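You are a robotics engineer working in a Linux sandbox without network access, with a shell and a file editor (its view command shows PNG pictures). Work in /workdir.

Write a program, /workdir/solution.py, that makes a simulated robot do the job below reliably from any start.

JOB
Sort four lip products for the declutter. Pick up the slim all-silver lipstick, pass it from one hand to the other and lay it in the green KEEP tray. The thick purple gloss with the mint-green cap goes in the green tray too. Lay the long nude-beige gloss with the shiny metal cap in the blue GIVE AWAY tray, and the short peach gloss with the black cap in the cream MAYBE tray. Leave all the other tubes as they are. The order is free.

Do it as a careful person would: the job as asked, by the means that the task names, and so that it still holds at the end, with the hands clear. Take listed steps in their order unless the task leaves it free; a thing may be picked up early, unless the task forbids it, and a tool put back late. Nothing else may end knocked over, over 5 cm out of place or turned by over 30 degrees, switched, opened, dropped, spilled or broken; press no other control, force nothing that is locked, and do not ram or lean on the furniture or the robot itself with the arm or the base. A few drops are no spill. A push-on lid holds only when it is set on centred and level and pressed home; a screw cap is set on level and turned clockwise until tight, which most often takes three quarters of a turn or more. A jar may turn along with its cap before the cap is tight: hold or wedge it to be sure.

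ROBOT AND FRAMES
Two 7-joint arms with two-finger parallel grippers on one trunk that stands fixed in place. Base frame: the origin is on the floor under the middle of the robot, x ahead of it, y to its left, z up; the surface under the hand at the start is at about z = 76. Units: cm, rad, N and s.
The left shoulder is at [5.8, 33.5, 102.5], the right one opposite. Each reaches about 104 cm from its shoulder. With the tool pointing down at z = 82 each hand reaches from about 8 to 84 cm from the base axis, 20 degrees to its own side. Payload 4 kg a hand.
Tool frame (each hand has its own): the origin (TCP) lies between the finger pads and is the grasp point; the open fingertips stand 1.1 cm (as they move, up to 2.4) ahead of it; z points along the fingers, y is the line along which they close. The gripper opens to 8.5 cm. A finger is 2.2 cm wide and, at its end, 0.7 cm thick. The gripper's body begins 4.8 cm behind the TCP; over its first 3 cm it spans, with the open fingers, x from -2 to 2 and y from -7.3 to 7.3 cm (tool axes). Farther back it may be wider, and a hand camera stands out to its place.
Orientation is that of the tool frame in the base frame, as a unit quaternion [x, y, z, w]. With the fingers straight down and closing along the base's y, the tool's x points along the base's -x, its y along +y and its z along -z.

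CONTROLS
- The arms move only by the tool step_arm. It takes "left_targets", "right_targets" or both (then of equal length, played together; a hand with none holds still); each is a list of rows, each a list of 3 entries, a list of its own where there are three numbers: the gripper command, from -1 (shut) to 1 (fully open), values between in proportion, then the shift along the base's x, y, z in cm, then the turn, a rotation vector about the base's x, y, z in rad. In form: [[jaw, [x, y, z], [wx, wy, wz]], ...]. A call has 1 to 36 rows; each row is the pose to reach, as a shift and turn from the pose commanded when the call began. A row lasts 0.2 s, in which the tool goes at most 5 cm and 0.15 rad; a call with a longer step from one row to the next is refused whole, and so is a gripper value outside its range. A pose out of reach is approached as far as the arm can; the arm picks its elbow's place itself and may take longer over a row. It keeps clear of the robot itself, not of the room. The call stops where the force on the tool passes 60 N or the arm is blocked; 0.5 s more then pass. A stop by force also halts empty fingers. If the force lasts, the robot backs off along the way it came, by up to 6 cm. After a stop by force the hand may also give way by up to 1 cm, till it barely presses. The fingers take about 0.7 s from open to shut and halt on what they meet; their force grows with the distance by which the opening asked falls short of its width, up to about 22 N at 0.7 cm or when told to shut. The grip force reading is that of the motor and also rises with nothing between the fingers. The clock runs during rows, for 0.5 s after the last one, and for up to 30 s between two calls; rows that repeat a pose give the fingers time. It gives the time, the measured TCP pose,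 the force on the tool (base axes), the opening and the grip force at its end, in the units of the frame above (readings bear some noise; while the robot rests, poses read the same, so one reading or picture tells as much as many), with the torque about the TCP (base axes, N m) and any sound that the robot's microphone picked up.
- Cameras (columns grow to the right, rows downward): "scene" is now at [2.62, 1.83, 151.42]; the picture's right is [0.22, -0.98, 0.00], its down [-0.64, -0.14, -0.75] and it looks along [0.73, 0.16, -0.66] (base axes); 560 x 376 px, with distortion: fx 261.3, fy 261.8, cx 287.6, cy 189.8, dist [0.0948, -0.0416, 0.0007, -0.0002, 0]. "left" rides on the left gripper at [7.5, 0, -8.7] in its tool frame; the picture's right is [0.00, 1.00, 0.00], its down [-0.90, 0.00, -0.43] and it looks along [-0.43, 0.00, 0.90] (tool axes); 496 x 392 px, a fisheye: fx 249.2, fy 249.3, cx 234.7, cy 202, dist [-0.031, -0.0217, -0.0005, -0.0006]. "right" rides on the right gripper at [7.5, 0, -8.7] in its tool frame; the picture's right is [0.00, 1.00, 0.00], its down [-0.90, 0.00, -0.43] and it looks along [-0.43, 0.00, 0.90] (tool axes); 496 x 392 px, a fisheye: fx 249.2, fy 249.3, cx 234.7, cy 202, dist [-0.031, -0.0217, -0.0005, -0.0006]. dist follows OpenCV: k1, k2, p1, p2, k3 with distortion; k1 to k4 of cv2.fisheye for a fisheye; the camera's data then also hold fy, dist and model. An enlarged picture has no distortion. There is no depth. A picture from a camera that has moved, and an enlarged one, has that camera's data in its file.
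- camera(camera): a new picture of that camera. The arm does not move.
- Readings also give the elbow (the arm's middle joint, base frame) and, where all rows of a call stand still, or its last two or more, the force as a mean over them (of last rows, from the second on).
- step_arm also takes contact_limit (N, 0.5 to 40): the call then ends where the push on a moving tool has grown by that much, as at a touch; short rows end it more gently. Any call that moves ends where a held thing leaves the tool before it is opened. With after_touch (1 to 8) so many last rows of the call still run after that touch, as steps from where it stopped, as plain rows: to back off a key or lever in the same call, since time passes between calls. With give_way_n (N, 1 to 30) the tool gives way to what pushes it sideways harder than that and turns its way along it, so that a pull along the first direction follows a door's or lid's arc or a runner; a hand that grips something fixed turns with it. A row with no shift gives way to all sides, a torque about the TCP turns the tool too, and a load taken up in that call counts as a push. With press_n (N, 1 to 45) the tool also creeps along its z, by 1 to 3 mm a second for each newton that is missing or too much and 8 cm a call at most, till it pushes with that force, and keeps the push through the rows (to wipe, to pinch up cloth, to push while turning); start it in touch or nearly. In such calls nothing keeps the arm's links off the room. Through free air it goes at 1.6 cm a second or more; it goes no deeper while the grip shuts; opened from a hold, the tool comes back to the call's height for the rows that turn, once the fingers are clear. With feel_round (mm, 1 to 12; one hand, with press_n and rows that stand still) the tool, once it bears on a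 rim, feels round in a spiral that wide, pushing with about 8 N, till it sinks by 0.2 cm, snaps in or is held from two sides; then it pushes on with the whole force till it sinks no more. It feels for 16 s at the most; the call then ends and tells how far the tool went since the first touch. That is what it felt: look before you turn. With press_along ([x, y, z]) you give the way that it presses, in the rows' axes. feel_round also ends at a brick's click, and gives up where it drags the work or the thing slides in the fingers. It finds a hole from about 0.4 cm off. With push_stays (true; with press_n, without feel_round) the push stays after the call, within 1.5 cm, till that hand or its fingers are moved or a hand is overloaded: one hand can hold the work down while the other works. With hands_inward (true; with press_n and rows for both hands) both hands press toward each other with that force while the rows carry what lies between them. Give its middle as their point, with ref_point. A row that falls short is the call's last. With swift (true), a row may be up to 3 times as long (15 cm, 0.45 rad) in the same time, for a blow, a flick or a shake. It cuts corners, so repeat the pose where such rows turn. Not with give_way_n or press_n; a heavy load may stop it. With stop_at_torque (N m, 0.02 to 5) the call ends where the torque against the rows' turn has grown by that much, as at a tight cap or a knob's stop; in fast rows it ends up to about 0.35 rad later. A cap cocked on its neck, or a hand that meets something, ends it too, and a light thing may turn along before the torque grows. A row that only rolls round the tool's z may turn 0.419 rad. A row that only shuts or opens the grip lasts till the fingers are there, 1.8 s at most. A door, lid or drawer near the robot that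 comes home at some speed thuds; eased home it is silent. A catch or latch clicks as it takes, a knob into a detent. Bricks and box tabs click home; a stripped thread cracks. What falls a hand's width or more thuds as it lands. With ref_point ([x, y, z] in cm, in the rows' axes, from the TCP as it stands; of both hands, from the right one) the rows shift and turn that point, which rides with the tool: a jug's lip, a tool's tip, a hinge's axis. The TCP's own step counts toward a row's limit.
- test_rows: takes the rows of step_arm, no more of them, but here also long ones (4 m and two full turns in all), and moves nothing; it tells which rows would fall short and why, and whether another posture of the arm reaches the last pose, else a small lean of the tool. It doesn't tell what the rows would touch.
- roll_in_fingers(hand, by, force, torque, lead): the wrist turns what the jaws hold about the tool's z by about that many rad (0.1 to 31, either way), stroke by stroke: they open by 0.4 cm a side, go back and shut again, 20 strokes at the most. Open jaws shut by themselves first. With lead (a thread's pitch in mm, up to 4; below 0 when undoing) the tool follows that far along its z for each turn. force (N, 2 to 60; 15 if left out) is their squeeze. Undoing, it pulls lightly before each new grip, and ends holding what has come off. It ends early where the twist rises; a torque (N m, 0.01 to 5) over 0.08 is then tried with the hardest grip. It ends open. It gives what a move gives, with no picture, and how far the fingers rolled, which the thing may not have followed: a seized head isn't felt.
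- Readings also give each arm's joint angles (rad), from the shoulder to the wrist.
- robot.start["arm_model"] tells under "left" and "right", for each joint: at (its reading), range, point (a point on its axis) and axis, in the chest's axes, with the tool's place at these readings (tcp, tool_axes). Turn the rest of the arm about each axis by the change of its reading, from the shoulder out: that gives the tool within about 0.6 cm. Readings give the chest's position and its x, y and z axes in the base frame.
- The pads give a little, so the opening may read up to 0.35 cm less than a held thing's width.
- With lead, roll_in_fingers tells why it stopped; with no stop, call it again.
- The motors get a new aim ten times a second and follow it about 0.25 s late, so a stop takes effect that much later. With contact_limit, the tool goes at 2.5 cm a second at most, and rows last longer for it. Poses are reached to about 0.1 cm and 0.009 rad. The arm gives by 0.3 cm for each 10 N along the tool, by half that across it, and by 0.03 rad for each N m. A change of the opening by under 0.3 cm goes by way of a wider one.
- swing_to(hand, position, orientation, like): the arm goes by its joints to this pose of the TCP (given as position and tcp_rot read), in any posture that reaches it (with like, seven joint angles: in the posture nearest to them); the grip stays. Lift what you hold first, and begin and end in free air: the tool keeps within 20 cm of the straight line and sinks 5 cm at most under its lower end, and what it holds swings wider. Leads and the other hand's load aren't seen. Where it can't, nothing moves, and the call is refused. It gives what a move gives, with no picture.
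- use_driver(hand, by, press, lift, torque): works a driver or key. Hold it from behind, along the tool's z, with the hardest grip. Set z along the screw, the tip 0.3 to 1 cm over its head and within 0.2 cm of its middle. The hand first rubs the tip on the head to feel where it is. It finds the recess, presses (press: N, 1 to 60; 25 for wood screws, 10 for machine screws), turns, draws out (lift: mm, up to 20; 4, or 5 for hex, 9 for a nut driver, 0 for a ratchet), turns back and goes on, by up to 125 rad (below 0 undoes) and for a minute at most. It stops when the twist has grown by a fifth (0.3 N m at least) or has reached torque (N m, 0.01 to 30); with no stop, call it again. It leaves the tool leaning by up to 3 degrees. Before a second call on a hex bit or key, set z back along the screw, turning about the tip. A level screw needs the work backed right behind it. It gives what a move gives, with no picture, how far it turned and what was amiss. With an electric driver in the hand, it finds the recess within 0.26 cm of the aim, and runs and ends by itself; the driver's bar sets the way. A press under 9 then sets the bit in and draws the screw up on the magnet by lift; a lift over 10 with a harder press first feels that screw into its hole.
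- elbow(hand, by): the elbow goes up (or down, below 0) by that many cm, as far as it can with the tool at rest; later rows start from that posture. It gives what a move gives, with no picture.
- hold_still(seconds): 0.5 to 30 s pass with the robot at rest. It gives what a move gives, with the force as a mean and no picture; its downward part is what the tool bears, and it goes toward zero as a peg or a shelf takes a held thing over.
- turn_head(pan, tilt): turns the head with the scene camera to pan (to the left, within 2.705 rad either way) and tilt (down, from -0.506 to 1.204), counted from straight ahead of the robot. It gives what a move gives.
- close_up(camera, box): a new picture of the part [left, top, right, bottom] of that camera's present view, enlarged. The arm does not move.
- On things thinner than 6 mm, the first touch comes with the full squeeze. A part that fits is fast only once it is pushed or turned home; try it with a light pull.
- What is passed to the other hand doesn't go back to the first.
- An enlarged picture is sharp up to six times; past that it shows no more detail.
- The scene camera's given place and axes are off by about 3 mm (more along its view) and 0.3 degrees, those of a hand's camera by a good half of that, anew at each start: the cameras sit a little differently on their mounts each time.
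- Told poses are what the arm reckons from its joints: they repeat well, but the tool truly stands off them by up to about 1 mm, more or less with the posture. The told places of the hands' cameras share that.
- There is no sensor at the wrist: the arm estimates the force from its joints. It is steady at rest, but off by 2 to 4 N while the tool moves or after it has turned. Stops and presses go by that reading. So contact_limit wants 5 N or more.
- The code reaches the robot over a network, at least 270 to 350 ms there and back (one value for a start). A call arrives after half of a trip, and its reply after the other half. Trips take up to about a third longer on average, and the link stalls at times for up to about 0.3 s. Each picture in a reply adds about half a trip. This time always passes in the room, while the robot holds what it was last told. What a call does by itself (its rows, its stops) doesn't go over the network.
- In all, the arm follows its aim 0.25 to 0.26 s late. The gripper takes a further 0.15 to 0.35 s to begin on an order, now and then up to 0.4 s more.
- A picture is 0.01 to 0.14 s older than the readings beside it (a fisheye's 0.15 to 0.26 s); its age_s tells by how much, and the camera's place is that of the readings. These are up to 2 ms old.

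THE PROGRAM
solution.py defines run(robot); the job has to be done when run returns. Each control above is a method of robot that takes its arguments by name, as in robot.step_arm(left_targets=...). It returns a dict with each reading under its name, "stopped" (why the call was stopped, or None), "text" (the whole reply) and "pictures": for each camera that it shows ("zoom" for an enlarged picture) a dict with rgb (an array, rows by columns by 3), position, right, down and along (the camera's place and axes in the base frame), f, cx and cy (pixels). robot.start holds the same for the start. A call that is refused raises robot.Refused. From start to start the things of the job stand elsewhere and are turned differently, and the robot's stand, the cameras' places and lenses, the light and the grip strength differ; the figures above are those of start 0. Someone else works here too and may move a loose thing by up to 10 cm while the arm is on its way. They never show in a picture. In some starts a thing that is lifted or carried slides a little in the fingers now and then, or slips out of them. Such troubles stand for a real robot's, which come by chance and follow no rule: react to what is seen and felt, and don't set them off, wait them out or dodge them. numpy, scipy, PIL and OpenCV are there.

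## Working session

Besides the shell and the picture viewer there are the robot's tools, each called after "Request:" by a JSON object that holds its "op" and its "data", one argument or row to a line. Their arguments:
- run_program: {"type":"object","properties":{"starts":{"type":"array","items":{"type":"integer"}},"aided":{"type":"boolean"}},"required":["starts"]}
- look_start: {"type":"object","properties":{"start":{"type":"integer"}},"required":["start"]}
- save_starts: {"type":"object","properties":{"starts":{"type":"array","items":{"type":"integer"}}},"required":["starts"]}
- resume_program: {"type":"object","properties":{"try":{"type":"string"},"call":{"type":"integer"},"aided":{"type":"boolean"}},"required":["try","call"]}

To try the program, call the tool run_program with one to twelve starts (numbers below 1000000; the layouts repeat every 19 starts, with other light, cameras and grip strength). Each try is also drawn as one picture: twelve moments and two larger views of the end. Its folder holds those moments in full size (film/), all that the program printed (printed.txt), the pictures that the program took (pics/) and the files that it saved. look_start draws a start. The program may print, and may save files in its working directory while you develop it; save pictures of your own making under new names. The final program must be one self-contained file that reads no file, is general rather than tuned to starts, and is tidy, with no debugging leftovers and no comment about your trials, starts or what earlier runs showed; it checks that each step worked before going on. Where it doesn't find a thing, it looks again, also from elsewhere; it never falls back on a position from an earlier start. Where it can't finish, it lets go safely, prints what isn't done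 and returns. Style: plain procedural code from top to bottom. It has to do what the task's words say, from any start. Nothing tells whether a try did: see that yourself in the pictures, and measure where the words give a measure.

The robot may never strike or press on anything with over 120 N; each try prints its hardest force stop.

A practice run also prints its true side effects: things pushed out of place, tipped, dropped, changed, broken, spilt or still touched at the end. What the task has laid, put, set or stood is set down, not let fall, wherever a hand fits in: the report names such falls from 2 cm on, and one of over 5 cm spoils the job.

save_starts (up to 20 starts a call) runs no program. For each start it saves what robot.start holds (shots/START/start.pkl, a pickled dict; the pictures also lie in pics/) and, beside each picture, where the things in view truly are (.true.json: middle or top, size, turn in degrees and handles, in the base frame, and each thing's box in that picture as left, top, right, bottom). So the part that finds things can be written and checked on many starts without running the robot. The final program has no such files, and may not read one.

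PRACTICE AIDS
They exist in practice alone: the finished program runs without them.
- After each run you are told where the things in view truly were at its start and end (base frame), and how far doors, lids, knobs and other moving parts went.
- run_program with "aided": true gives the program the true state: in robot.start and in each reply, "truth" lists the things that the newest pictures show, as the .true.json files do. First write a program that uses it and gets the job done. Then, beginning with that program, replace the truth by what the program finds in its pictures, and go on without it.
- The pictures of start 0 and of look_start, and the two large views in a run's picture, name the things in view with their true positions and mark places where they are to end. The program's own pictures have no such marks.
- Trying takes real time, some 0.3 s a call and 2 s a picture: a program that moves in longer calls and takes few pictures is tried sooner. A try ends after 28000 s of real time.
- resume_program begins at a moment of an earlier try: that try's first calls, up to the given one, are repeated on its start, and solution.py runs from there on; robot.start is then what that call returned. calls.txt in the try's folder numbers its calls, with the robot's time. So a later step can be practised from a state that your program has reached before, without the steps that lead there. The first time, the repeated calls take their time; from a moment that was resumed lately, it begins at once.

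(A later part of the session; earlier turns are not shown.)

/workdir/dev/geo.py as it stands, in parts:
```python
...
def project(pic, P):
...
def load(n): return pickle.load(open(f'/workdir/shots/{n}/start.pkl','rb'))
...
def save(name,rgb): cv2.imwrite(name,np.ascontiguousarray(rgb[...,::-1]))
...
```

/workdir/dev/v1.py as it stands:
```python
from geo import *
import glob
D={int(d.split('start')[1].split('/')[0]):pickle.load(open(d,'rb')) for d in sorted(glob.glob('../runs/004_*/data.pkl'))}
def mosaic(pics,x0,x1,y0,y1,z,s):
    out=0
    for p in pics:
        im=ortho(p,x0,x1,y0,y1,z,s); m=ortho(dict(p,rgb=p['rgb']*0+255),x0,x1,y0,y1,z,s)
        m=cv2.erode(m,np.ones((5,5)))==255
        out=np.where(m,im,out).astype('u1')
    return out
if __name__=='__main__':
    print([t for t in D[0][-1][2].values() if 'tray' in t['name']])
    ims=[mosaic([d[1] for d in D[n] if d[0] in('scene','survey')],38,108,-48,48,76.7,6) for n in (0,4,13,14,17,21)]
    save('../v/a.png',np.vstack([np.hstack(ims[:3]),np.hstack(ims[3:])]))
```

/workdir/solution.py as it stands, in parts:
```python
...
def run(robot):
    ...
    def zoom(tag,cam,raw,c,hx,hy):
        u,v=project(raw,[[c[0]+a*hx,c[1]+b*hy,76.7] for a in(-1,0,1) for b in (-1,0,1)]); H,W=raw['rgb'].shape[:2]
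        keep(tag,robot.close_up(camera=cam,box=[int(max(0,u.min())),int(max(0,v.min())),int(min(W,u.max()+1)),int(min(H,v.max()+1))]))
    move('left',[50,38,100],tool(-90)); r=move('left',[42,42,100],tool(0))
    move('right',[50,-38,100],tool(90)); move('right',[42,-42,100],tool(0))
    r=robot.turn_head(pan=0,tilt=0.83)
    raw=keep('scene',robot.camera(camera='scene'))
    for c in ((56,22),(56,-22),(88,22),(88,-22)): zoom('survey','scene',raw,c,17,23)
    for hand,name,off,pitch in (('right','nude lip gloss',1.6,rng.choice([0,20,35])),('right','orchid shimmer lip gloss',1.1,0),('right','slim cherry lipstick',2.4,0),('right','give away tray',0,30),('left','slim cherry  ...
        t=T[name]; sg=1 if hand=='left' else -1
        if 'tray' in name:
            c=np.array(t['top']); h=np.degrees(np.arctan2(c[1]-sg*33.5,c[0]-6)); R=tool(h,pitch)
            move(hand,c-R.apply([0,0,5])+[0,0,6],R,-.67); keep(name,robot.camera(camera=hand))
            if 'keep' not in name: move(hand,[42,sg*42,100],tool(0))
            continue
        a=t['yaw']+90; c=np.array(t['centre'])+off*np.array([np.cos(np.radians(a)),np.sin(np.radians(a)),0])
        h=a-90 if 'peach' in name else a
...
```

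View /workdir/runs/004_start21/film.png

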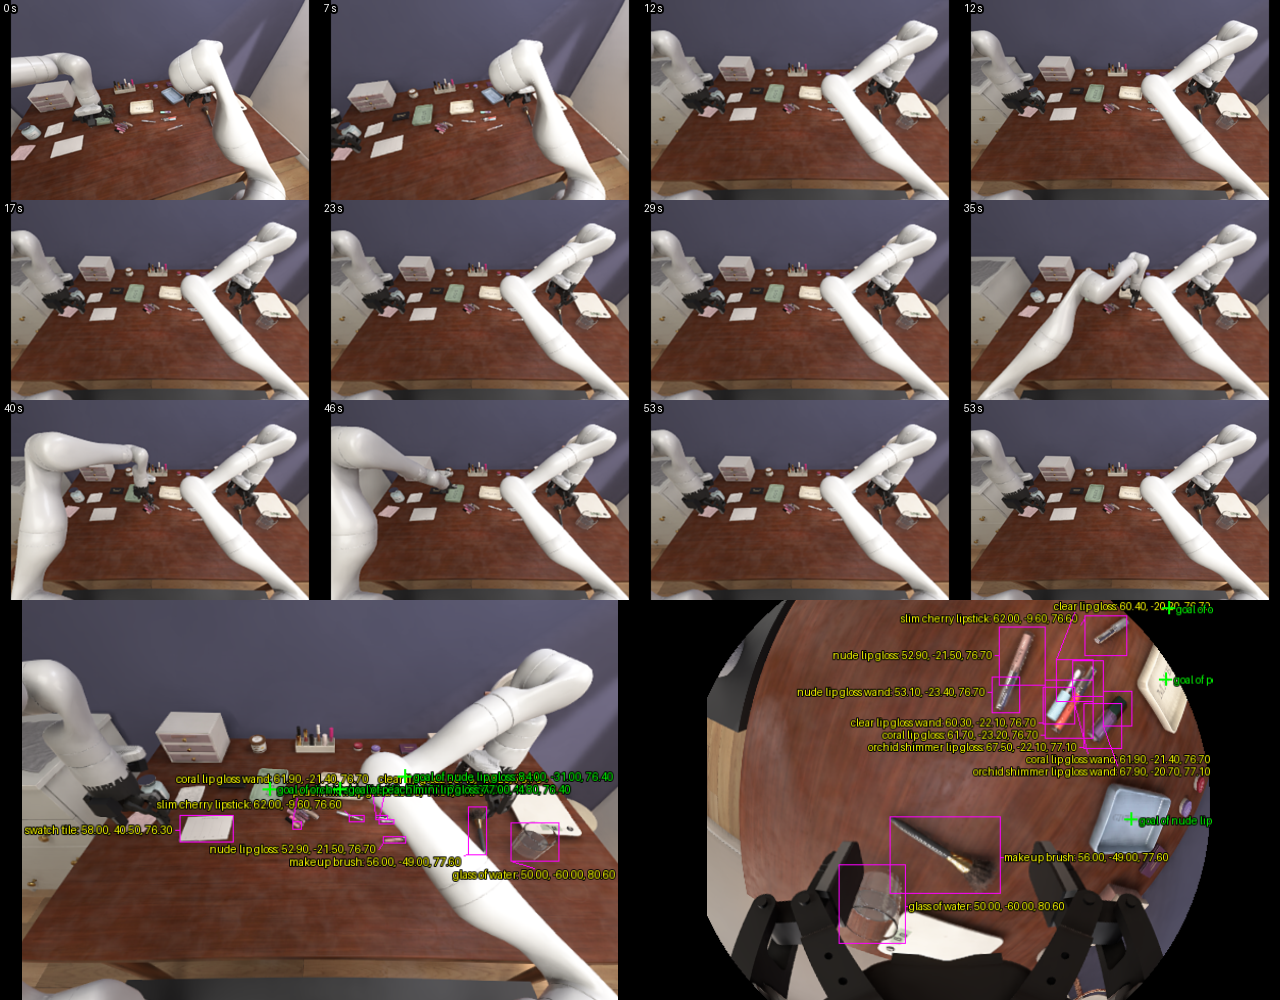

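Request:
{"op": "save_starts", "data": {
  "starts": [21,100,1001,2002,3003,4004,5005,6006,7007,8008,9009,10010,20011,30012,40013,50014,60015,70016,80017,90018]
}}

```text
shots/21: start.pkl, pics/000_scene.true.json, pics/000_right.true.json, pics/000_left.true.json
shots/100: start.pkl, pics/000_scene.true.json, pics/000_right.true.json, pics/000_left.true.json
shots/1001: start.pkl, pics/000_scene.true.json, pics/000_right.true.json, pics/000_left.true.json
shots/2002: start.pkl, pics/000_scene.true.json, pics/000_right.true.json, pics/000_left.true.json
shots/3003: start.pkl, pics/000_scene.true.json, pics/000_right.true.json, pics/000_left.true.json
shots/4004: start.pkl, pics/000_scene.true.json, pics/000_right.true.json, pics/000_left.true.json
shots/5005: start.pkl, pics/000_scene.true.json, pics/000_right.true.json, pics/000_left.true.json
shots/6006: start.pkl, pics/000_scene.true.json, pics/000_right.true.json, pics/000_left.true.json
shots/7007: start.pkl, pics/000_scene.true.json, pics/000_right.true.json, pics/000_left.true.json
shots/8008: start.pkl, pics/000_scene.true.json, pics/000_right.true.json, pics/000_left.true.json
shots/9009: start.pkl, pics/000_scene.true.json, pics/000_right.true.json, pics/000_left.true.json
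shots/10010: start.pkl, pics/000_scene.true.json, pics/000_right.true.json, pics/000_left.true.json
shots/20011: start.pkl, pics/000_scene.true.json, pics/000_right.true.json, pics/000_left.true.json
shots/30012: start.pkl, pics/000_scene.true.json, pics/000_right.true.json, pics/000_left.true.json
shots/40013: start.pkl, pics/000_scene.true.json, pics/000_right.true.json, pics/000_left.true.json
shots/50014: start.pkl, pics/000_scene.true.json, pics/000_right.true.json, pics/000_left.true.json
shots/60015: start.pkl, pics/000_scene.true.json, pics/000_right.true.json, pics/000_left.true.json
shots/70016: start.pkl, pics/000_scene.true.json, pics/000_right.true.json, pics/000_left.true.json
shots/80017: start.pkl, pics/000_scene.true.json, pics/000_right.true.json, pics/000_left.true.json
shots/90018: start.pkl, pics/000_scene.true.json, pics/000_right.true.json, pics/000_left.true.json
```

```bash
cd /workdir/dev; cat > v2.py <<'E'
from v1 import *
OFF={'nude lip gloss':1.58,'orchid shimmer lip gloss':1.13,'slim cherry lipstick':2.45,'peach mini lip gloss':1.35}
def pose(T,name):
    t=T[name]; a=np.radians(t['yaw']+90); return np.array(t['centre'])+OFF[name]*np.array([np.cos(a),np.sin(a),0]),a
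def strip(p,c,a,s=20,L=7,W=2.2):
    A,B=np.meshgrid(np.arange(-L,L,1/s),np.arange(-W,W,1/s)); ax=np.array([np.cos(a),np.sin(a),0]); n=np.array([np.sin(a),-np.cos(a),0])
    u,v=project(p,c+A[...,None]*ax+B[...,None]*n); return cv2.remap(p['rgb'],u.astype('f4'),v.astype('f4'),cv2.INTER_CUBIC)
if __name__=='__main__':
    rows=[]
    for n in D:
        if n==21: continue
        rows.append(np.hstack([strip(p,*pose(T,tag[:-5])) for tag,p,T,r in D[n] if tag.endswith('zoom')]))
    save('../v/a.png',np.vstack(rows))
    rows=[]
    for n in (0,10,13):
        rows.append(np.hstack([p['rgb'][::-1,::-1] for tag,p,T,r in D[n] if tag.endswith('tray')]))
    save('../v/b.png',cv2.resize(np.vstack(rows),None,fx=.7,fy=.7,interpolation=cv2.INTER_AREA))
E
python3 v2.py; python3 -c "
from geo import *
import os
for n in sorted(map(int,os.listdir('../shots')))[19:]:
    s=load(n); print(n,s['left_joint angles'],s['right_joint angles'],s['left_position'],s['right_position'],s['pictures']['scene']['f'],s['pictures']['scene']['rgb'].shape)
"
```

```text
21 [-0.08, 0.593, -0.719, 1.454, 0.401, 1.243, 2.459] [0.688, 0.684, 1.257, 1.597, -0.663, 1.351, -2.487] [51.89, 16.27, 96.77] [52.21, -34.78, 96.59] 254.9 (376, 560, 3)
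100 [-0.093, 0.555, -0.719, 1.405, 0.368, 1.316, 2.498] [-0.653, 0.658, -1.415, 1.548, 0.651, 1.492, 2.361] [51.68, 16.89, 99.84] [47.35, -26.74, 103.18] 223.6 (376, 560, 3)
1001 [-0.15, 0.469, -0.675, 1.429, 0.295, 1.344, 2.602] [-0.367, 0.545, -0.977, 1.513, 0.459, 1.328, 2.487] [50.44, 20.18, 102.36] [49.52, -22.35, 100.5] 270.5 (376, 560, 3)
2002 [-0.096, 0.518, -0.686, 1.393, 0.328, 1.346, 2.545] [-0.201, 0.531, -0.829, 1.398, 0.389, 1.379, 2.508] [51.32, 17.84, 101.46] [50.88, -19.12, 102.37] 276.3 (376, 560, 3)
3003 [-0.257, 0.545, -0.806, 1.574, 0.414, 1.199, 2.513] [-0.15, 0.552, -0.827, 1.346, 0.403, 1.412, 2.478] [49.99, 21.32, 96.6] [51.51, -17.33, 102.96] 278.3 (376, 560, 3)
4004 [-0.239, 0.527, -0.857, 1.424, 0.4, 1.37, 2.512] [-0.251, 0.52, -0.902, 1.36, 0.403, 1.45, 2.512] [50.53, 19.97, 102.1] [50.55, -19.93, 104.77] 232.3 (376, 560, 3)
5005 [-0.223, 0.485, -0.749, 1.491, 0.337, 1.299, 2.583] [-0.635, 0.656, -1.356, 1.593, 0.648, 1.421, 2.361] [49.99, 21.35, 100.71] [47.46, -26.49, 100.95] 224.4 (376, 560, 3)
6006 [0.012, 0.585, -0.656, 1.34, 0.354, 1.332, 2.47] [0.698, 0.675, 1.306, 1.597, -0.661, 1.386, -2.463] [52.54, 13.91, 99.6] [51.44, -35.5, 97.82] 282.3 (376, 560, 3)
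7007 [-0.307, 0.501, -0.913, 1.412, 0.394, 1.417, 2.538] [-0.649, 0.702, -1.401, 1.445, 0.689, 1.557, 2.428] [49.91, 21.51, 104.18] [50.12, -29.04, 104.1] 261.9 (376, 560, 3)
8008 [-0.227, 0.452, -0.738, 1.438, 0.305, 1.368, 2.62] [-0.433, 0.501, -1.058, 1.398, 0.431, 1.487, 2.532] [49.8, 21.79, 103.41] [48.96, -23.67, 106.43] 239.5 (376, 560, 3)
9009 [-0.122, 0.476, -0.689, 1.342, 0.298, 1.426, 2.588] [-0.681, 0.684, -1.21, 1.429, 0.637, 1.457, 2.621] [50.88, 19.05, 104.77] [52.62, -34.16, 101.37] 250.0 (376, 560, 3)
10010 [-0.166, 0.585, -0.852, 1.4, 0.438, 1.353, 2.443] [-0.34, 0.494, -0.876, 1.529, 0.387, 1.302, 2.562] [51.55, 17.27, 100.36] [49.18, -23.08, 100.68] 256.4 (376, 560, 3)
20011 [-0.026, 0.269, -0.574, 1.529, 0.147, 1.388, 2.585] [-0.29, 0.52, -0.906, 1.431, 0.41, 1.388, 2.517] [42.72, 16.99, 106.57] [50.1, -21.07, 102.81] 264.0 (376, 560, 3)
30012 [-0.045, 0.593, -0.702, 1.408, 0.386, 1.279, 2.459] [-0.637, 0.674, -1.414, 1.552, 0.668, 1.487, 2.34] [52.15, 15.23, 97.88] [47.62, -26.37, 102.61] 229.5 (376, 560, 3)
40013 [-0.047, 0.559, -0.654, 1.424, 0.344, 1.274, 2.508] [-0.456, 0.471, -0.942, 1.585, 0.393, 1.288, 2.594] [51.8, 16.37, 98.4] [47.93, -25.63, 100.69] 276.8 (376, 560, 3)
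50014 [0.03, 0.38, -0.675, 1.447, 0.237, 1.396, 2.428] [-0.606, 0.593, -1.258, 1.58, 0.571, 1.389, 2.433] [44.28, 12.49, 105.43] [47.57, -26.31, 101.44] 249.3 (376, 560, 3)
60015 [-0.051, 0.574, -0.709, 1.367, 0.372, 1.337, 2.475] [-0.365, 0.497, -0.885, 1.566, 0.398, 1.269, 2.56] [52.09, 15.44, 99.96] [48.9, -23.72, 99.58] 249.7 (376, 560, 3)
70016 [-0.291, 0.456, -0.838, 1.396, 0.337, 1.435, 2.601] [0.0, 0.546, -0.644, 1.3, 0.323, 1.398, 2.513] [49.56, 22.29, 105.51] [52.24, -14.92, 102.48] 267.4 (376, 560, 3)
80017 [-0.04, 0.29, -0.616, 1.525, 0.168, 1.379, 2.555] [-0.658, 0.667, -1.403, 1.583, 0.661, 1.456, 2.353] [42.94, 16.35, 106.08] [47.26, -26.91, 101.84] 239.8 (376, 560, 3)
90018 [-0.188, 0.468, -0.733, 1.396, 0.312, 1.395, 2.597] [-0.471, 0.754, -1.086, 1.389, 0.667, 1.388, 2.525] [50.29, 20.55, 103.95] [55.9, -28.44, 97.22] 248.0 (376, 560, 3)
```

View /workdir/v/a.png

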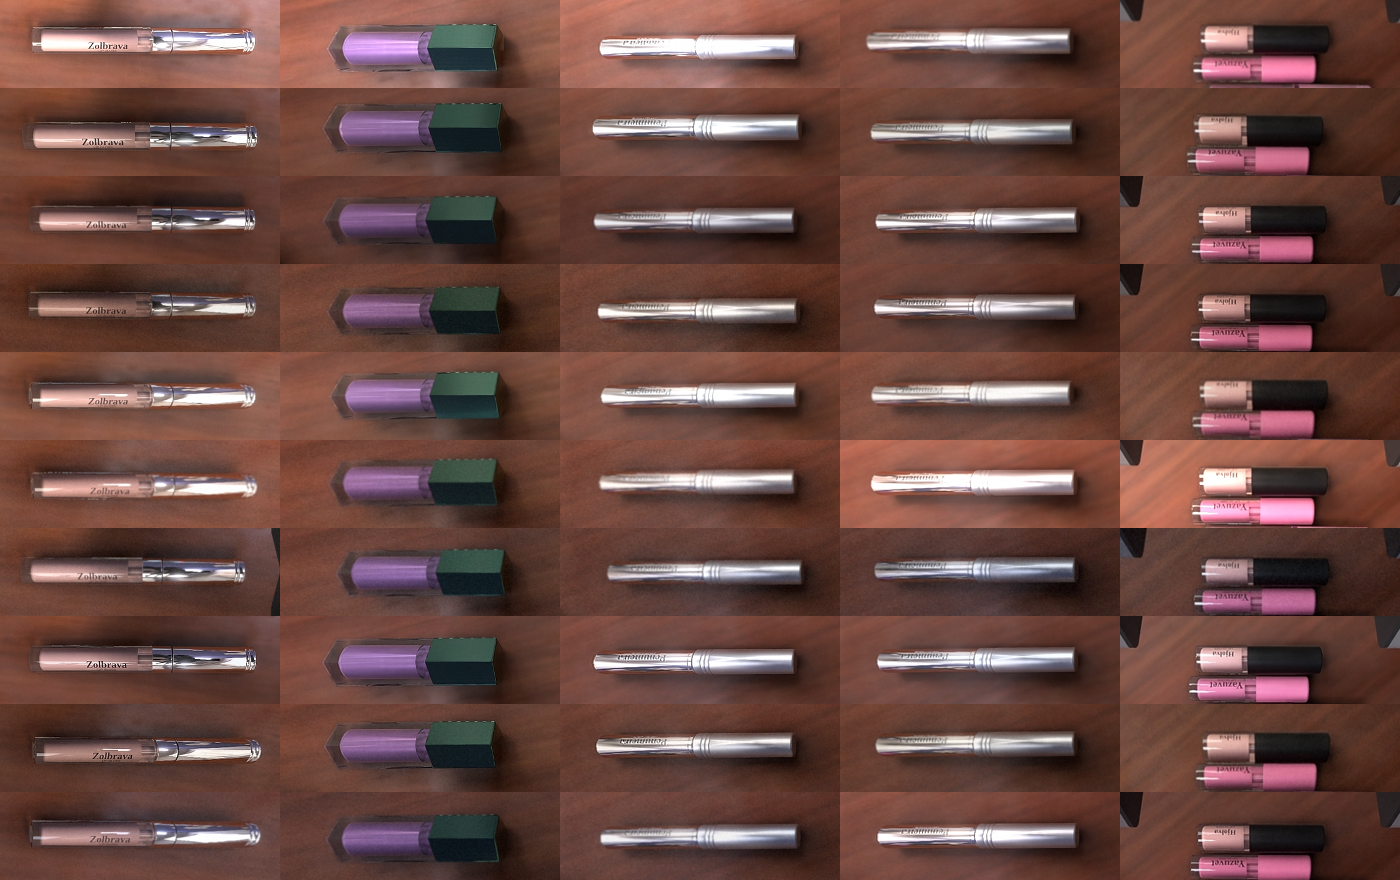

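View /workdir/v/b.png

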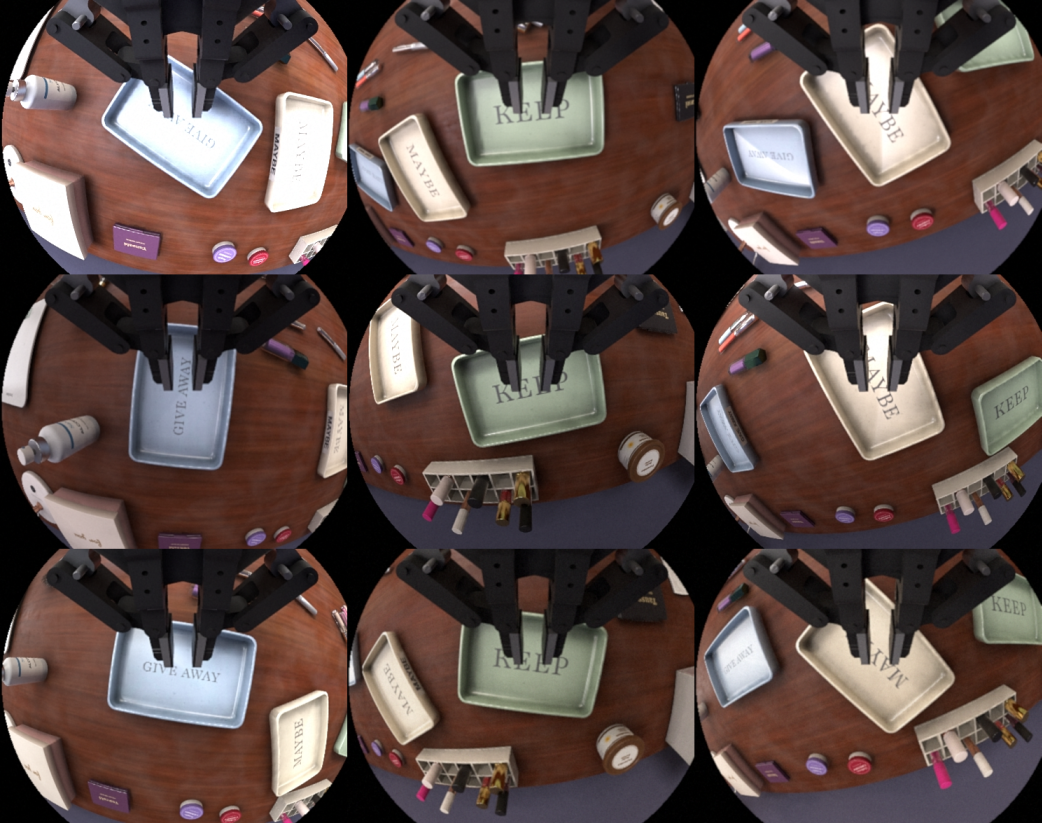

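```bash
cd /workdir/dev; cat > v3.py <<'E'
from v2 import *
np.set_printoptions(precision=2,suppress=True,linewidth=200)
T0={}
for tag,p,T,r in D[0]: T0.update(T)
parts={'nude body':('nude lip gloss',-3.2,1,.4),'nude cap':('nude lip gloss',2.6,6.6,.45),'purple body':('orchid shimmer lip gloss',-1.8,1.2,.6),'mint cap':('orchid shimmer lip gloss',2.6,4.6,.8),
'silver base':('slim cherry lipstick',-2,2,.4),'silver cap':('slim cherry lipstick',3,7,.4),'peach body':('peach mini lip gloss',-1.1,.5,.4),'black cap':('peach mini lip gloss',1.3,4,.45),
'pink':('pink mini lip gloss',-1,3,.4),'rose':('dusty rose lip gloss',-1.5,4,.4),'plum':('plum lip gloss',-1.5,4,.4),'lilac':('slim lilac lip gloss',-1.5,1,.25),'pearl':('pearl lip oil',-1.8,1,.5),'gold':('pearl lip oil',2.4,4.4,.6),'coral':('coral lip gloss',-3,1,.4),'skycap':('clear lip gloss',2.4,5.5,.4),
'keep':('keep tray',-5,5,2),'maybe':('maybe tray',-5,5,2),'give':('give away tray',-5,5,2)}
def lab(rgb):
    q=np.log(rgb.astype('f4')+8); return np.stack([q.mean(-1),q[...,0]-q[...,1],q[...,2]-q[...,1]],-1)
res={}
for n in D:
    if n==21: continue
    sh=np.subtract(D[n][0][2]['nude lip gloss']['centre'],T0['nude lip gloss']['centre'])
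    for tag,p,T,r in D[n]:
        if tag=='scene': continue
        F=lab(p['rgb']); m=(F[...,1]>.25)&(F[...,2]<.1); wood=np.median(F[m],0); cam='scene' if tag=='survey' else 'hand'
        res.setdefault(('wood',cam),[]).append(np.r_[wood,np.std(F[m],0),0,0,0])
        for k,(name,s0,s1,w) in parts.items():
            if 'tray' in name: c=np.array(T[name]['top']); a=np.radians(T[name]['yaw'])
            else: c=T0[name]['centre']+sh; a=np.radians(T0[name]['yaw']+90)
            A,B=np.meshgrid(np.linspace(s0,s1,20),np.linspace(-w,w,5)); P=c+A[...,None]*[np.cos(a),np.sin(a),0]+B[...,None]*[np.sin(a),-np.cos(a),0]
            u,v=project(p,P); H,W=F.shape[:2]
            if u.min()<8 or v.min()<8 or u.max()>W-8 or v.max()>H-8: continue
            if cam=='hand':
                if p.get('model')=='fisheye' and (v.max()>235 or np.hypot(u-235,v-202).max()>220): continue
                if 'zoom' in tag and 'tray' in name: continue
            f=cv2.remap(F,u.astype('f4'),v.astype('f4'),1).reshape(-1,3)
            if cam=='scene' and 'tray' not in name:
                # scene offset from the silver lipstick / black cap
                best=None
                nm='peach mini lip gloss' if c[1]>5 else 'nude lip gloss'
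                cc,aa=pose(T,nm); A2,B2=np.meshgrid(np.linspace(-.4,3,20) if c[1]>5 else np.linspace(-5,5.4,40),np.linspace(-.6,.6,7)); P2=cc+A2[...,None]*[np.cos(aa),np.sin(aa),0]+B2[...,None]*[np.sin(aa),-np.cos(aa),0]
                for dx in np.arange(-1.5,1.5,.1):
                    for dy in np.arange(-1.2,1.2,.2):
                        uu,vv=project(p,P2+[dx,dy,0]); g=cv2.remap(F,uu.astype('f4'),vv.astype('f4'),1,borderMode=1); sc=g[...,1].mean()+(g[...,0].mean() if c[1]>5 else -g[...,0].mean()*.3)
                        if best is None or sc<best[0]: best=(sc,dx,dy)
                u,v=project(p,P+[best[1],best[2],0]); f=cv2.remap(F,u.astype('f4'),v.astype('f4'),1).reshape(-1,3)
                if k=='black cap': print(n,'scene offset',np.array(best[1:]))
            res.setdefault((k,cam),[]).append(np.r_[np.median(f,0),np.median(f,0)-wood,f.std(0)])
for k in sorted(res):
    v=np.array(res[k]); print('%-12s %-5s %3d'%(*k,len(v)),'abs',v[:,:3].mean(0),v[:,:3].std(0),'rel',v[:,3:6].mean(0),v[:,3:6].std(0),'in',v[:,6:].mean(0))
E
python3 v3.py
```

```text
0 scene offset [0.8 0.4]
1 scene offset [ 0.5 -0. ]
10 scene offset [0.7 0.4]
11 scene offset [0.2 0.2]
13 scene offset [ 0.  -0.4]
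14 scene offset [0.3 0.4]
17 scene offset [ 0.8 -0. ]
24 scene offset [0.6 0.6]
25 scene offset [ 0. -0.]
4 scene offset [0.3 1. ]
black cap    hand   23 abs [3.52 0.09 0.03] [0.16 0.04 0.03] rel [-0.78 -0.38  0.24] [0.06 0.02 0.02] in [0.24 0.14 0.06]
black cap    scene  10 abs [3.41 0.09 0.01] [0.09 0.05 0.04] rel [-0.75 -0.46  0.29] [0.02 0.01 0.01] in [0.17 0.06 0.05]
coral        hand   14 abs [ 3.95  0.35 -0.04] [0.56 0.2  0.04] rel [-0.43 -0.08  0.12] [0.55 0.19 0.01] in [0.33 0.11 0.04]
coral        scene  13 abs [ 4.78  0.65 -0.12] [0.31 0.04 0.08] rel [0.49 0.15 0.09] [0.22 0.07 0.05] in [0.17 0.11 0.04]
give         hand    7 abs [ 5.31 -0.07  0.13] [0.11 0.03 0.04] rel [ 1.1  -0.53  0.3 ] [0.17 0.02 0.01] in [0.05 0.01 0.01]
give         scene  10 abs [ 5.2  -0.09  0.14] [0.1  0.03 0.04] rel [ 1.03 -0.6   0.36] [0.02 0.01 0.01] in [0.09 0.01 0.01]
gold         hand   34 abs [ 4.81  0.13 -0.06] [0.2  0.03 0.04] rel [ 0.49 -0.34  0.15] [0.11 0.01 0.02] in [0.34 0.08 0.09]
gold         scene  13 abs [ 4.57  0.15 -0.07] [0.13 0.04 0.05] rel [ 0.44 -0.4   0.2 ] [0.07 0.01 0.02] in [0.27 0.1  0.1 ]
keep         hand    5 abs [ 5.1  -0.07 -0.08] [0.09 0.02 0.03] rel [ 0.74 -0.53  0.09] [0.08 0.   0.01] in [0.14 0.01 0.02]
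keep         scene  10 abs [ 5.14 -0.08 -0.1 ] [0.11 0.03 0.04] rel [ 1.09 -0.61  0.16] [0.05 0.01 0.01] in [0.17 0.01 0.02]
lilac        hand   35 abs [5.01 0.16 0.14] [0.14 0.03 0.04] rel [ 0.69 -0.31  0.34] [0.05 0.02 0.03] in [0.28 0.02 0.03]
lilac        scene  13 abs [5.04 0.16 0.15] [0.1  0.03 0.03] rel [ 0.9  -0.39  0.43] [0.06 0.01 0.01] in [0.27 0.04 0.02]
maybe        hand   13 abs [ 5.42  0.04 -0.04] [0.1  0.03 0.03] rel [ 1.19 -0.43  0.14] [0.19 0.05 0.04] in [0.07 0.01 0.01]
maybe        scene   5 abs [ 5.38  0.06 -0.07] [0.11 0.04 0.04] rel [ 1.24 -0.46  0.17] [0.07 0.02 0.02] in [0.22 0.02 0.02]
mint cap     hand   50 abs [ 4.17 -0.32 -0.06] [0.53 0.06 0.09] rel [-0.22 -0.76  0.12] [0.48 0.05 0.08] in [0.39 0.08 0.1 ]
mint cap     scene  20 abs [ 4.83  0.02 -0.17] [0.63 0.37 0.13] rel [ 0.58 -0.48  0.04] [0.56 0.35 0.1 ] in [0.57 0.21 0.1 ]
nude body    hand   32 abs [ 4.98  0.25 -0.03] [0.23 0.04 0.03] rel [ 0.56 -0.21  0.15] [0.13 0.03 0.01] in [0.3  0.05 0.03]
nude body    scene  10 abs [ 5.07  0.24 -0.03] [0.1  0.03 0.03] rel [ 0.73 -0.24  0.15] [0.04 0.02 0.02] in [0.14 0.03 0.02]
nude cap     hand   14 abs [4.87 0.07 0.  ] [0.24 0.03 0.03] rel [ 0.45 -0.39  0.19] [0.18 0.02 0.02] in [0.42 0.15 0.12]
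nude cap     scene  10 abs [5.02 0.06 0.03] [0.11 0.04 0.03] rel [ 0.68 -0.42  0.21] [0.06 0.02 0.02] in [0.3  0.06 0.08]
peach body   hand   28 abs [ 5.2   0.24 -0.03] [0.13 0.06 0.03] rel [ 0.87 -0.23  0.18] [0.09 0.07 0.01] in [0.23 0.05 0.02]
peach body   scene  10 abs [ 5.16  0.25 -0.03] [0.09 0.03 0.04] rel [ 1.   -0.3   0.24] [0.03 0.02 0.01] in [0.17 0.03 0.02]
pearl        hand   55 abs [ 5.08  0.16 -0.07] [0.17 0.04 0.03] rel [ 0.73 -0.3   0.12] [0.11 0.04 0.02] in [0.22 0.03 0.02]
pearl        scene  13 abs [ 5.06  0.17 -0.09] [0.1  0.03 0.03] rel [ 0.93 -0.38  0.19] [0.05 0.01 0.01] in [0.18 0.02 0.01]
pink         hand   30 abs [5.04 0.56 0.24] [0.13 0.06 0.04] rel [0.72 0.09 0.44] [0.07 0.06 0.01] in [0.23 0.06 0.04]
pink         scene  10 abs [4.94 0.56 0.24] [0.11 0.03 0.04] rel [0.78 0.02 0.51] [0.05 0.02 0.01] in [0.29 0.06 0.04]
plum         hand   34 abs [4.63 0.42 0.15] [0.16 0.03 0.04] rel [ 0.31 -0.05  0.35] [0.08 0.01 0.01] in [0.2  0.06 0.04]
plum         scene  13 abs [4.6  0.45 0.16] [0.1  0.03 0.04] rel [ 0.47 -0.1   0.43] [0.05 0.01 0.01] in [0.23 0.06 0.05]
purple body  hand   24 abs [4.85 0.29 0.35] [0.17 0.02 0.04] rel [ 0.46 -0.14  0.52] [0.1  0.02 0.02] in [0.23 0.02 0.05]
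purple body  scene  20 abs [4.99 0.16 0.08] [0.41 0.11 0.1 ] rel [ 0.74 -0.33  0.29] [0.37 0.09 0.08] in [0.29 0.1  0.08]
rose         hand   30 abs [4.87 0.33 0.13] [0.15 0.03 0.03] rel [ 0.55 -0.14  0.34] [0.05 0.01 0.01] in [0.24 0.04 0.03]
rose         scene  13 abs [4.86 0.34 0.13] [0.1  0.03 0.03] rel [ 0.73 -0.21  0.41] [0.05 0.01 0.01] in [0.26 0.07 0.04]
silver base  hand   82 abs [4.96 0.08 0.01] [0.29 0.05 0.03] rel [ 0.57 -0.36  0.18] [0.25 0.05 0.02] in [0.36 0.11 0.07]
silver base  scene  10 abs [ 4.76  0.17 -0.03] [0.29 0.16 0.08] rel [ 0.49 -0.34  0.19] [0.22 0.14 0.06] in [0.34 0.1  0.08]
silver cap   hand   84 abs [5.19 0.02 0.03] [0.21 0.02 0.03] rel [ 0.81 -0.42  0.2 ] [0.16 0.02 0.02] in [0.35 0.06 0.04]
silver cap   scene   5 abs [ 4.7   0.32 -0.16] [0.45 0.24 0.15] rel [ 0.44 -0.21  0.1 ] [0.37 0.24 0.14] in [0.24 0.15 0.12]
skycap       hand   20 abs [4.47 0.03 0.02] [0.9  0.13 0.04] rel [ 0.07 -0.41  0.19] [0.88 0.14 0.04] in [0.55 0.08 0.04]
skycap       scene  10 abs [ 5.43 -0.1   0.04] [0.08 0.04 0.03] rel [ 1.1  -0.58  0.23] [0.03 0.01 0.03] in [0.07 0.01 0.01]
wood         hand  180 abs [ 4.33  0.45 -0.18] [0.2  0.03 0.04] rel [0.32 0.08 0.08] [0.05 0.01 0.01] in [0. 0. 0.]
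wood         scene  40 abs [ 4.18  0.52 -0.24] [0.14 0.04 0.05] rel [0.19 0.06 0.07] [0.03 0.01 0.01] in [0. 0. 0.]
```

```bash
mkdir -p /workdir/src; cd /workdir/src; cat > p1.py <<'E'
"""Sort four lip products into the KEEP, GIVE AWAY and MAYBE trays.

Lengths are in cm and angles in rad, in the base frame unless said otherwise.
A tool pose is the array [x, y, z, heading, pitch, roll]. With all three angles
at zero the fingers point down and the hand camera is on the far side; pitch
swings the fingertips out along the heading, and roll swings them to its left.
A tube or tray that was found is a dict with its middle "at" and its "angle",
which for a tube points toward the cap.
"""
import itertools

import cv2
import numpy as np
from scipy.optimize import minimize
from scipy.spatial.transform import Rotation

TABLE = 76.0
UP = np.array([0.0, 0.0, 1.0])
SIDE = {"left": 1, "right": -1}
OTHER = {"left": "right", "right": "left"}

# Each part of a tube is (colour, from, to, half width), measured from its middle.
TUBES = {
    "nude gloss": {"tray": "blue", "length": 11.0, "radius": 0.7,
                   "parts": [("skin", -5.0, 0.2, 0.5), ("metal", 0.9, 5.5, 0.55)]},
    "peach gloss": {"tray": "cream", "length": 6.1, "radius": 0.7,
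                    "parts": [("skin", -2.9, -0.6, 0.6), ("black", -0.5, 3.15, 0.72)]},
    "purple gloss": {"tray": "green", "length": 7.9, "radius": 1.12,
                     "parts": [("purple", -3.4, 0.7, 0.85), ("mint", 0.9, 3.95, 1.05)]},
    "silver lipstick": {"tray": "green", "length": 9.6, "radius": 0.62,
                        "parts": [("metal", -4.8, 0.0, 0.5), ("satin", 0.0, 4.8, 0.58)]},
}
TO_PASS = "silver lipstick"

TRAYS = ("green", "cream", "blue")
TRAY_OUTER = np.array([8.5, 5.75])
TRAY_INNER = np.array([7.8, 5.0])
TRAY_FLOOR = 0.4
TRAY_HEIGHT = 2.8

# Ranges of log lightness, log red/green and log blue/green, in a picture
# balanced so that the table's wood has the tone WOOD.
WOOD = np.array([0.0, 0.47, -0.2], np.float32)
COLOURS = {
    "wood": ((-2.0, 0.55), (0.33, 1.0), (-0.6, -0.04)),
    "skin": ((0.45, 1.6), (0.10, 0.29), (-0.09, 0.04)),
    "black": ((-3.0, -0.42), (-0.12, 0.24), (-0.12, 0.2)),
    "purple": ((-0.1, 1.4), (0.08, 0.45), (0.14, 0.6)),
    "mint": ((-1.3, 1.6), (-1.0, -0.2), (-0.35, 0.25)),
    "metal": ((-0.2, 1.8), (-0.04, 0.16), (-0.07, 0.22)),
    "satin": ((0.3, 1.8), (-0.03, 0.14), (-0.04, 0.13)),
    "green": ((0.4, 1.5), (-0.2, -0.04), (-0.2, -0.02)),
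    "cream": ((0.7, 1.8), (-0.02, 0.12), (-0.14, 0.0)),
    "blue": ((0.4, 1.5), (-0.25, -0.04), (0.07, 0.3)),
    "pale": ((0.25, 2.0), (-0.25, 0.16), (-0.2, 0.3)),
}
COLOUR_FADE = (0.25, 0.08, 0.07)


# ---------------------------------------------------------------- geometry

def wrap(angle):
    return (angle + np.pi) % (2 * np.pi) - np.pi


def direction(angle):
    return np.array([np.cos(angle), np.sin(angle), 0.0])


def tool_axes(angles):
    """The tool's x, y and z axes, as columns, for (heading, pitch, roll)."""
    heading, pitch, roll = angles
    return Rotation.from_euler("ZXY", [heading, roll, -pitch]).as_matrix() * [1, -1, -1]


def to_local(thing, points):
    """Where points lie along and across a tube or tray."""
    axes = np.stack([direction(thing["angle"]), direction(thing["angle"] + np.pi / 2)], axis=1)
    return (points - thing["at"]) @ axes


def outside(thing, half_size, corner, points):
    """Level distance from a rounded rectangle about a thing; negative inside it."""
    over = np.abs(to_local(thing, points)) - half_size + corner
    along, across = over[..., 0], over[..., 1]
    return (np.hypot(np.maximum(along, 0), np.maximum(across, 0))
            + np.minimum(np.maximum(along, across), 0) - corner)


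def tip_reach(opening):
    """How far the fingertips stand ahead of the TCP."""
    return np.sqrt(5.715 ** 2 - (opening / 2 - 0.55) ** 2) - 3.27


def hand_boxes(opening):
    """The corners of boxes, in the tool frame, that cover the gripper; pads first."""
    gap, tip = opening / 2, tip_reach(opening)
    finger = [((-1.1, 1.1), (gap, gap + 0.7), (tip - 3.8, tip)),
              ((-0.7, 0.7), (gap, gap + 1.35), (tip - 2.2, tip - 0.6)),
              ((-1.4, 1.4), (gap + 0.2, gap + 1.6), (tip - 5.2, tip - 3.8)),
              ((-1.4, 1.4), (gap + 0.2, gap + 3.3), (tip - 6.5, tip - 4.4)),
              ((-2.0, 2.0), (0.0, gap + 1.6), (-8.5, -4.2)),
              ((-1.0, 1.0), (3.0, 6.3 + gap / 4), (-9.0, tip - 7.0))]
    boxes = [(x, (sign * y[0], sign * y[1]), z) for x, y, z in finger for sign in (1, -1)]
    boxes += [((-5.3, -3.0), (-1.6, 1.6), (-12.2, -8.5)),
              ((-3.5, 3.5), (-3.5, 3.5), (-18.0, -10.3)),
              ((6.5, 9.8), (-1.5, 1.5), (-11.7, -8.3))]
    return np.array([list(itertools.product(*box)) for box in boxes])


# ---------------------------------------------------------------- pictures

def project(picture, points):
    """Column and row of base-frame points; far outside for what is out of view."""
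    offset = points - np.asarray(picture["position"])
    x, y, z = (offset @ np.asarray(picture[axis]) for axis in ("right", "down", "along"))
    across = np.hypot(x, y) + 1e-9
    angle = np.arctan2(across, z)
    if picture.get("model") == "fisheye":
        radius = angle * np.polyval([*picture["dist"][3::-1], 1], angle ** 2)
    else:
        radius = np.tan(np.minimum(angle, 1.2))
        if picture.get("dist") is not None:
            radius = radius * np.polyval([*picture["dist"][1::-1], 1], radius ** 2)
    column = picture["cx"] + picture["f"] * radius * x / across
    row = picture["cy"] + picture.get("fy", picture["f"]) * radius * y / across
    return np.where(angle < 0.98, column, -1e4), row


def tones(rgb):
    """Log lightness and two log colour ratios, balanced on the wood in view."""
    red, green, blue = np.moveaxis(np.log(np.asarray(rgb, np.float32) + 8), 2, 0)
    tone = np.dstack([(red + green + blue) / 3, red - green, blue - green])
    tone = cv2.GaussianBlur(tone, (0, 0), 0.7)
    wood = tone[(tone[..., 1] > 0.27) & (tone[..., 2] < 0.05)]
    reference = np.median(wood, axis=0) if len(wood) > 500 else WOOD + np.float32([4.3, 0, 0])
    return tone - reference + WOOD


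def likeness(tone, colour):
    """From 0 to 1, how well each pixel fits a colour; 0 where nothing was seen."""
    miss = 0.0
    for channel, (low, high) in enumerate(COLOURS[colour]):
        value = tone[..., channel]
        miss = miss + (np.maximum(np.maximum(low - value, value - high), 0)
                       / COLOUR_FADE[channel]) ** 2
    return np.nan_to_num(np.clip(1 - np.sqrt(miss), 0, 1))


def plane_grid(middle, half_size, step, axes=np.eye(3)):
    """Points of a plane, with rows along the first axis and columns along the second."""
    first, second = (np.arange(-half, half + step / 2, step) for half in half_size)
    return middle + first[:, None, None] * axes[0] + second[None, :, None] * axes[1]


def flatten(pictures, grid):
    """The tones seen at the grid's points; later pictures win, NaN is unseen."""
    flat = np.full(grid.shape, np.nan, np.float32)
    for picture in pictures:
        column, row = project(picture, grid)
        seen = cv2.remap(picture["tone"], column.astype(np.float32), row.astype(np.float32),
                         cv2.INTER_LINEAR, borderValue=(np.nan,) * 3)
        flat = np.where(np.isnan(seen), flat, seen)
    return flat


# ---------------------------------------------------------------- finding things

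def patch(reach, step, angle, start, end, half_width):
    """A soft-edged, turned rectangle on a square kernel."""
    count = int(reach / step) + 1
    first, second = np.mgrid[-count:count + 1, -count:count + 1].astype(np.float32) * step
    along = first * float(np.cos(angle)) + second * float(np.sin(angle))
    across = second * float(np.cos(angle)) - first * float(np.sin(angle))
    depth = np.minimum(np.minimum(along - start, end - along), half_width - np.abs(across))
    return np.clip(depth / step + 0.5, 0, 1)


def match_tube(name, flat, step, angles, allowed=True):
    """Score, cell and angle at which each part has its colour and its surround has not."""
    tube = TUBES[name]
    end = tube["length"] / 2
    maps = [likeness(flat, part[0]) for part in tube["parts"]]
    best = (0.0, (0, 0), 0.0)
    for angle in angles:
        whole = patch(end + 1.5, step, angle, -end - 0.1, end + 0.1, tube["radius"] + 0.1)
        score = 1.0
        for seen, (_, start, stop, half) in zip(maps, tube["parts"]):
            inner = patch(end + 1.5, step, angle, start, stop, half)
            ring = patch(end + 1.5, step, angle, start - 1, stop + 1, half + 1) * (1 - whole)
            kernel = inner / inner.sum() - ring / ring.sum()
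            fit = cv2.filter2D(seen, -1, kernel, borderType=cv2.BORDER_CONSTANT)
            score = score * np.maximum(fit, 0)
        score = np.sqrt(score) * allowed
        cell = np.unravel_index(score.argmax(), score.shape)
        if score[cell] > best[0]:
            best = (float(score[cell]), cell, angle)
    return best


def find_tube(name, pictures, middle, half_size):
    """The best match for a lying tube in a level area about middle."""
    grid = plane_grid(middle, np.add(half_size, 6), 0.25)
    _, cell, angle = match_tube(name, flatten(pictures, grid), 0.25, np.radians(range(0, 360, 6)))
    grid = plane_grid(grid[cell], (8, 8), 0.08)
    score, cell, angle = match_tube(name, flatten(pictures, grid), 0.08,
                                    angle + np.radians(range(-5, 6)))
    return {"name": name, "at": grid[cell], "angle": angle, "score": score}
E
cd ../dev; cat > t1.py <<'E'
import sys,time; sys.path.insert(0,'../src')
from v2 import D,pose,save
from p1 import *
np.set_printoptions(precision=2,suppress=True,linewidth=200)
NAME={'nude gloss':'nude lip gloss','purple gloss':'orchid shimmer lip gloss','silver lipstick':'slim cherry lipstick','peach gloss':'peach mini lip gloss'}
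res={}
for n in D:
    if n==21: continue
    for d in D[n]: d[1]['tone']=tones(d[1]['rgb'])
    pics=[d[1] for d in D[n] if d[0]=='survey']; T=D[n][4][2]
    grid=plane_grid(np.array([72,0,76.7]),(38,52),.25); flat=flatten(pics,grid)
    for name in TUBES:
        c,a=pose(T,NAME[name]); t=time.time()
        f=find_tube(name,pics,np.array([72,0,c[2]]),(32,46)); t=time.time()-t
        s2,cell,_=match_tube(name,flat,.25,np.radians(range(0,360,6)),np.linalg.norm(grid-c,axis=2)>6)
        res.setdefault((name,'scene'),[]).append([f['score'],s2,*(f['at']-c)[:2],np.degrees(wrap(2*(f['angle']-a))/2),t,*(grid[cell]-c)[:2]])
    for tag,p,T,r in D[n]:
        for name in TUBES:
            if tag.startswith(NAME[name]):
                c,a=pose(T,NAME[name]); t=time.time(); f=find_tube(name,[p],c,(11,11)); t=time.time()-t
                g=plane_grid(c,(20,20),.25); s2,cell,_=match_tube(name,flatten([p],g),.25,np.radians(range(0,360,6)),np.linalg.norm(g-c,axis=2)>6)
                res.setdefault((name,tag.split()[-1]),[]).append([f['score'],s2,*to_local({'at':c,'angle':a},f['at']),np.degrees(wrap(2*(f['angle']-a))/2),t,*(g[cell]-c)[:2]])
for k in sorted(res):
    v=np.array(res[k]); i=v[:,1].argmax(); print('%-16s %-6s'%k,'score %.2f..%.2f false %.2f'%(v[:,0].min(),v[:,0].max(),v[i,1]),v[i,6:],'err',v[:,2:5].mean(0),v[:,2:5].std(0),'t %.1f'%v[:,5].mean())
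E
time python3 t1.py
```

```text
nude gloss       high   score 0.73..0.84 false 0.62 [ 9.75 15.5 ] err [ 0.05 -0.08  0.9 ] [0.18 0.12 0.54] t 0.4
nude gloss       low    score 0.63..0.84 false 0.61 [ 9.75 15.25] err [-0.03 -0.06  1.1 ] [0.19 0.12 0.3 ] t 0.3
nude gloss       scene  score 0.90..0.98 false 0.63 [ 46.93 -24.43] err [ 0.33 -0.2   0.5 ] [0.31 0.39 0.5 ] t 1.4
nude gloss       zoom   score 0.64..0.77 false 0.29 [7.  2.5] err [ 0.05 -0.04  1.  ] [0.19 0.13 0.  ] t 0.4
peach gloss      high   score 0.54..0.81 false 0.41 [-19.5   -8.25] err [ 0.08  0.06 -0.6 ] [0.12 0.07 0.92] t 0.3
peach gloss      low    score 0.65..0.83 false 0.46 [-19.5   -9.25] err [ 0.09  0.1  -0.4 ] [0.13 0.11 0.92] t 0.3
peach gloss      scene  score 0.71..0.90 false 0.24 [ 21.4 -20.1] err [0.36 0.18 0.3 ] [0.29 0.39 0.64] t 0.9
peach gloss      zoom   score 0.56..0.82 false 0.41 [-14.25  -3.5 ] err [0.08 0.16 0.  ] [0.13 0.11 0.89] t 0.3
purple gloss     high   score 0.91..0.98 false 0.02 [-6.5  1. ] err [-0.14  0.02  0.4 ] [0.13 0.13 0.49] t 0.3
purple gloss     low    score 0.93..0.98 false 0.04 [-6.   1.5] err [-0.18  0.02  0.2 ] [0.14 0.12 0.4 ] t 0.3
purple gloss     scene  score 0.71..0.89 false 0.18 [ 29.23 -12.  ] err [ 0.43 -0.18  5.5 ] [0.34 0.43 1.28] t 1.0
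purple gloss     zoom   score 0.93..0.97 false 0.07 [-6.25  1.  ] err [-0.22 -0.    0.1 ] [0.13 0.13 0.3 ] t 0.3
silver lipstick  high   score 0.74..0.87 false 0.71 [ -3.  -15.5] err [-0.1   0.11  0.25] [0.14 0.12 0.43] t 0.3
silver lipstick  low    score 0.70..0.86 false 0.72 [ -3.  -15.5] err [-0.17  0.09  0.2 ] [0.14 0.1  0.51] t 0.3
silver lipstick  scene  score 0.83..0.96 false 0.75 [ 9.33 53.83] err [ 0.36 -0.05  1.  ] [0.3  0.41 0.  ] t 1.2
silver lipstick  zoom   score 0.69..0.80 false 0.27 [-1.   -7.25] err [-0.21  0.04 -0.25] [0.16 0.1  0.43] t 0.3
real	2m57.526s
user	2m56.600s
sys	0m1.274s
```

```bash
cd /workdir/dev; cat > t2.py <<'E'
import sys,time; sys.path.insert(0,'../src')
from v2 import D,pose,save,strip
from p1 import *
NAME={'nude gloss':'nude lip gloss','purple gloss':'orchid shimmer lip gloss','silver lipstick':'slim cherry lipstick','peach gloss':'peach mini lip gloss'}
rows=[]
for n in D:
    if n==21: continue
    for d in D[n]: d[1]['tone']=tones(d[1]['rgb'])
    T=D[n][4][2]; row=[]
    for tag,name in (('survey','nude gloss'),('survey','silver lipstick'),('nude lip gloss high','nude gloss'),('slim cherry lipstick high','silver lipstick'),('peach mini lip gloss high','nude gloss'),('peach mini lip gloss high','silver lipstick')):
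        pics=[d[1] for d in D[n] if d[0]==tag][:4 if tag=='survey' else 1]
        c,a=pose(T,NAME[name])
        grid=plane_grid(np.array([72,0,76.7]),(38,52),.25) if tag=='survey' else plane_grid(pose(T,tag[:-5])[0],(20,20) if 'peach' not in tag else (10,10),.25)
        s2,cell,an=match_tube(name,flatten(pics,grid),.25,np.radians(range(0,360,6)),np.linalg.norm(grid-c,axis=2)>6)
        im=np.max([strip(p,grid[cell],an,14,8,2.5) for p in pics],0); cv2.putText(im,'%s %.2f'%(name[:6],s2),(2,12),0,.45,(255,255,0)); row.append(im)
    rows.append(np.hstack(row))
save('../v/a.png',np.vstack(rows))
E
python3 t2.py
```

```text
(no output)
```

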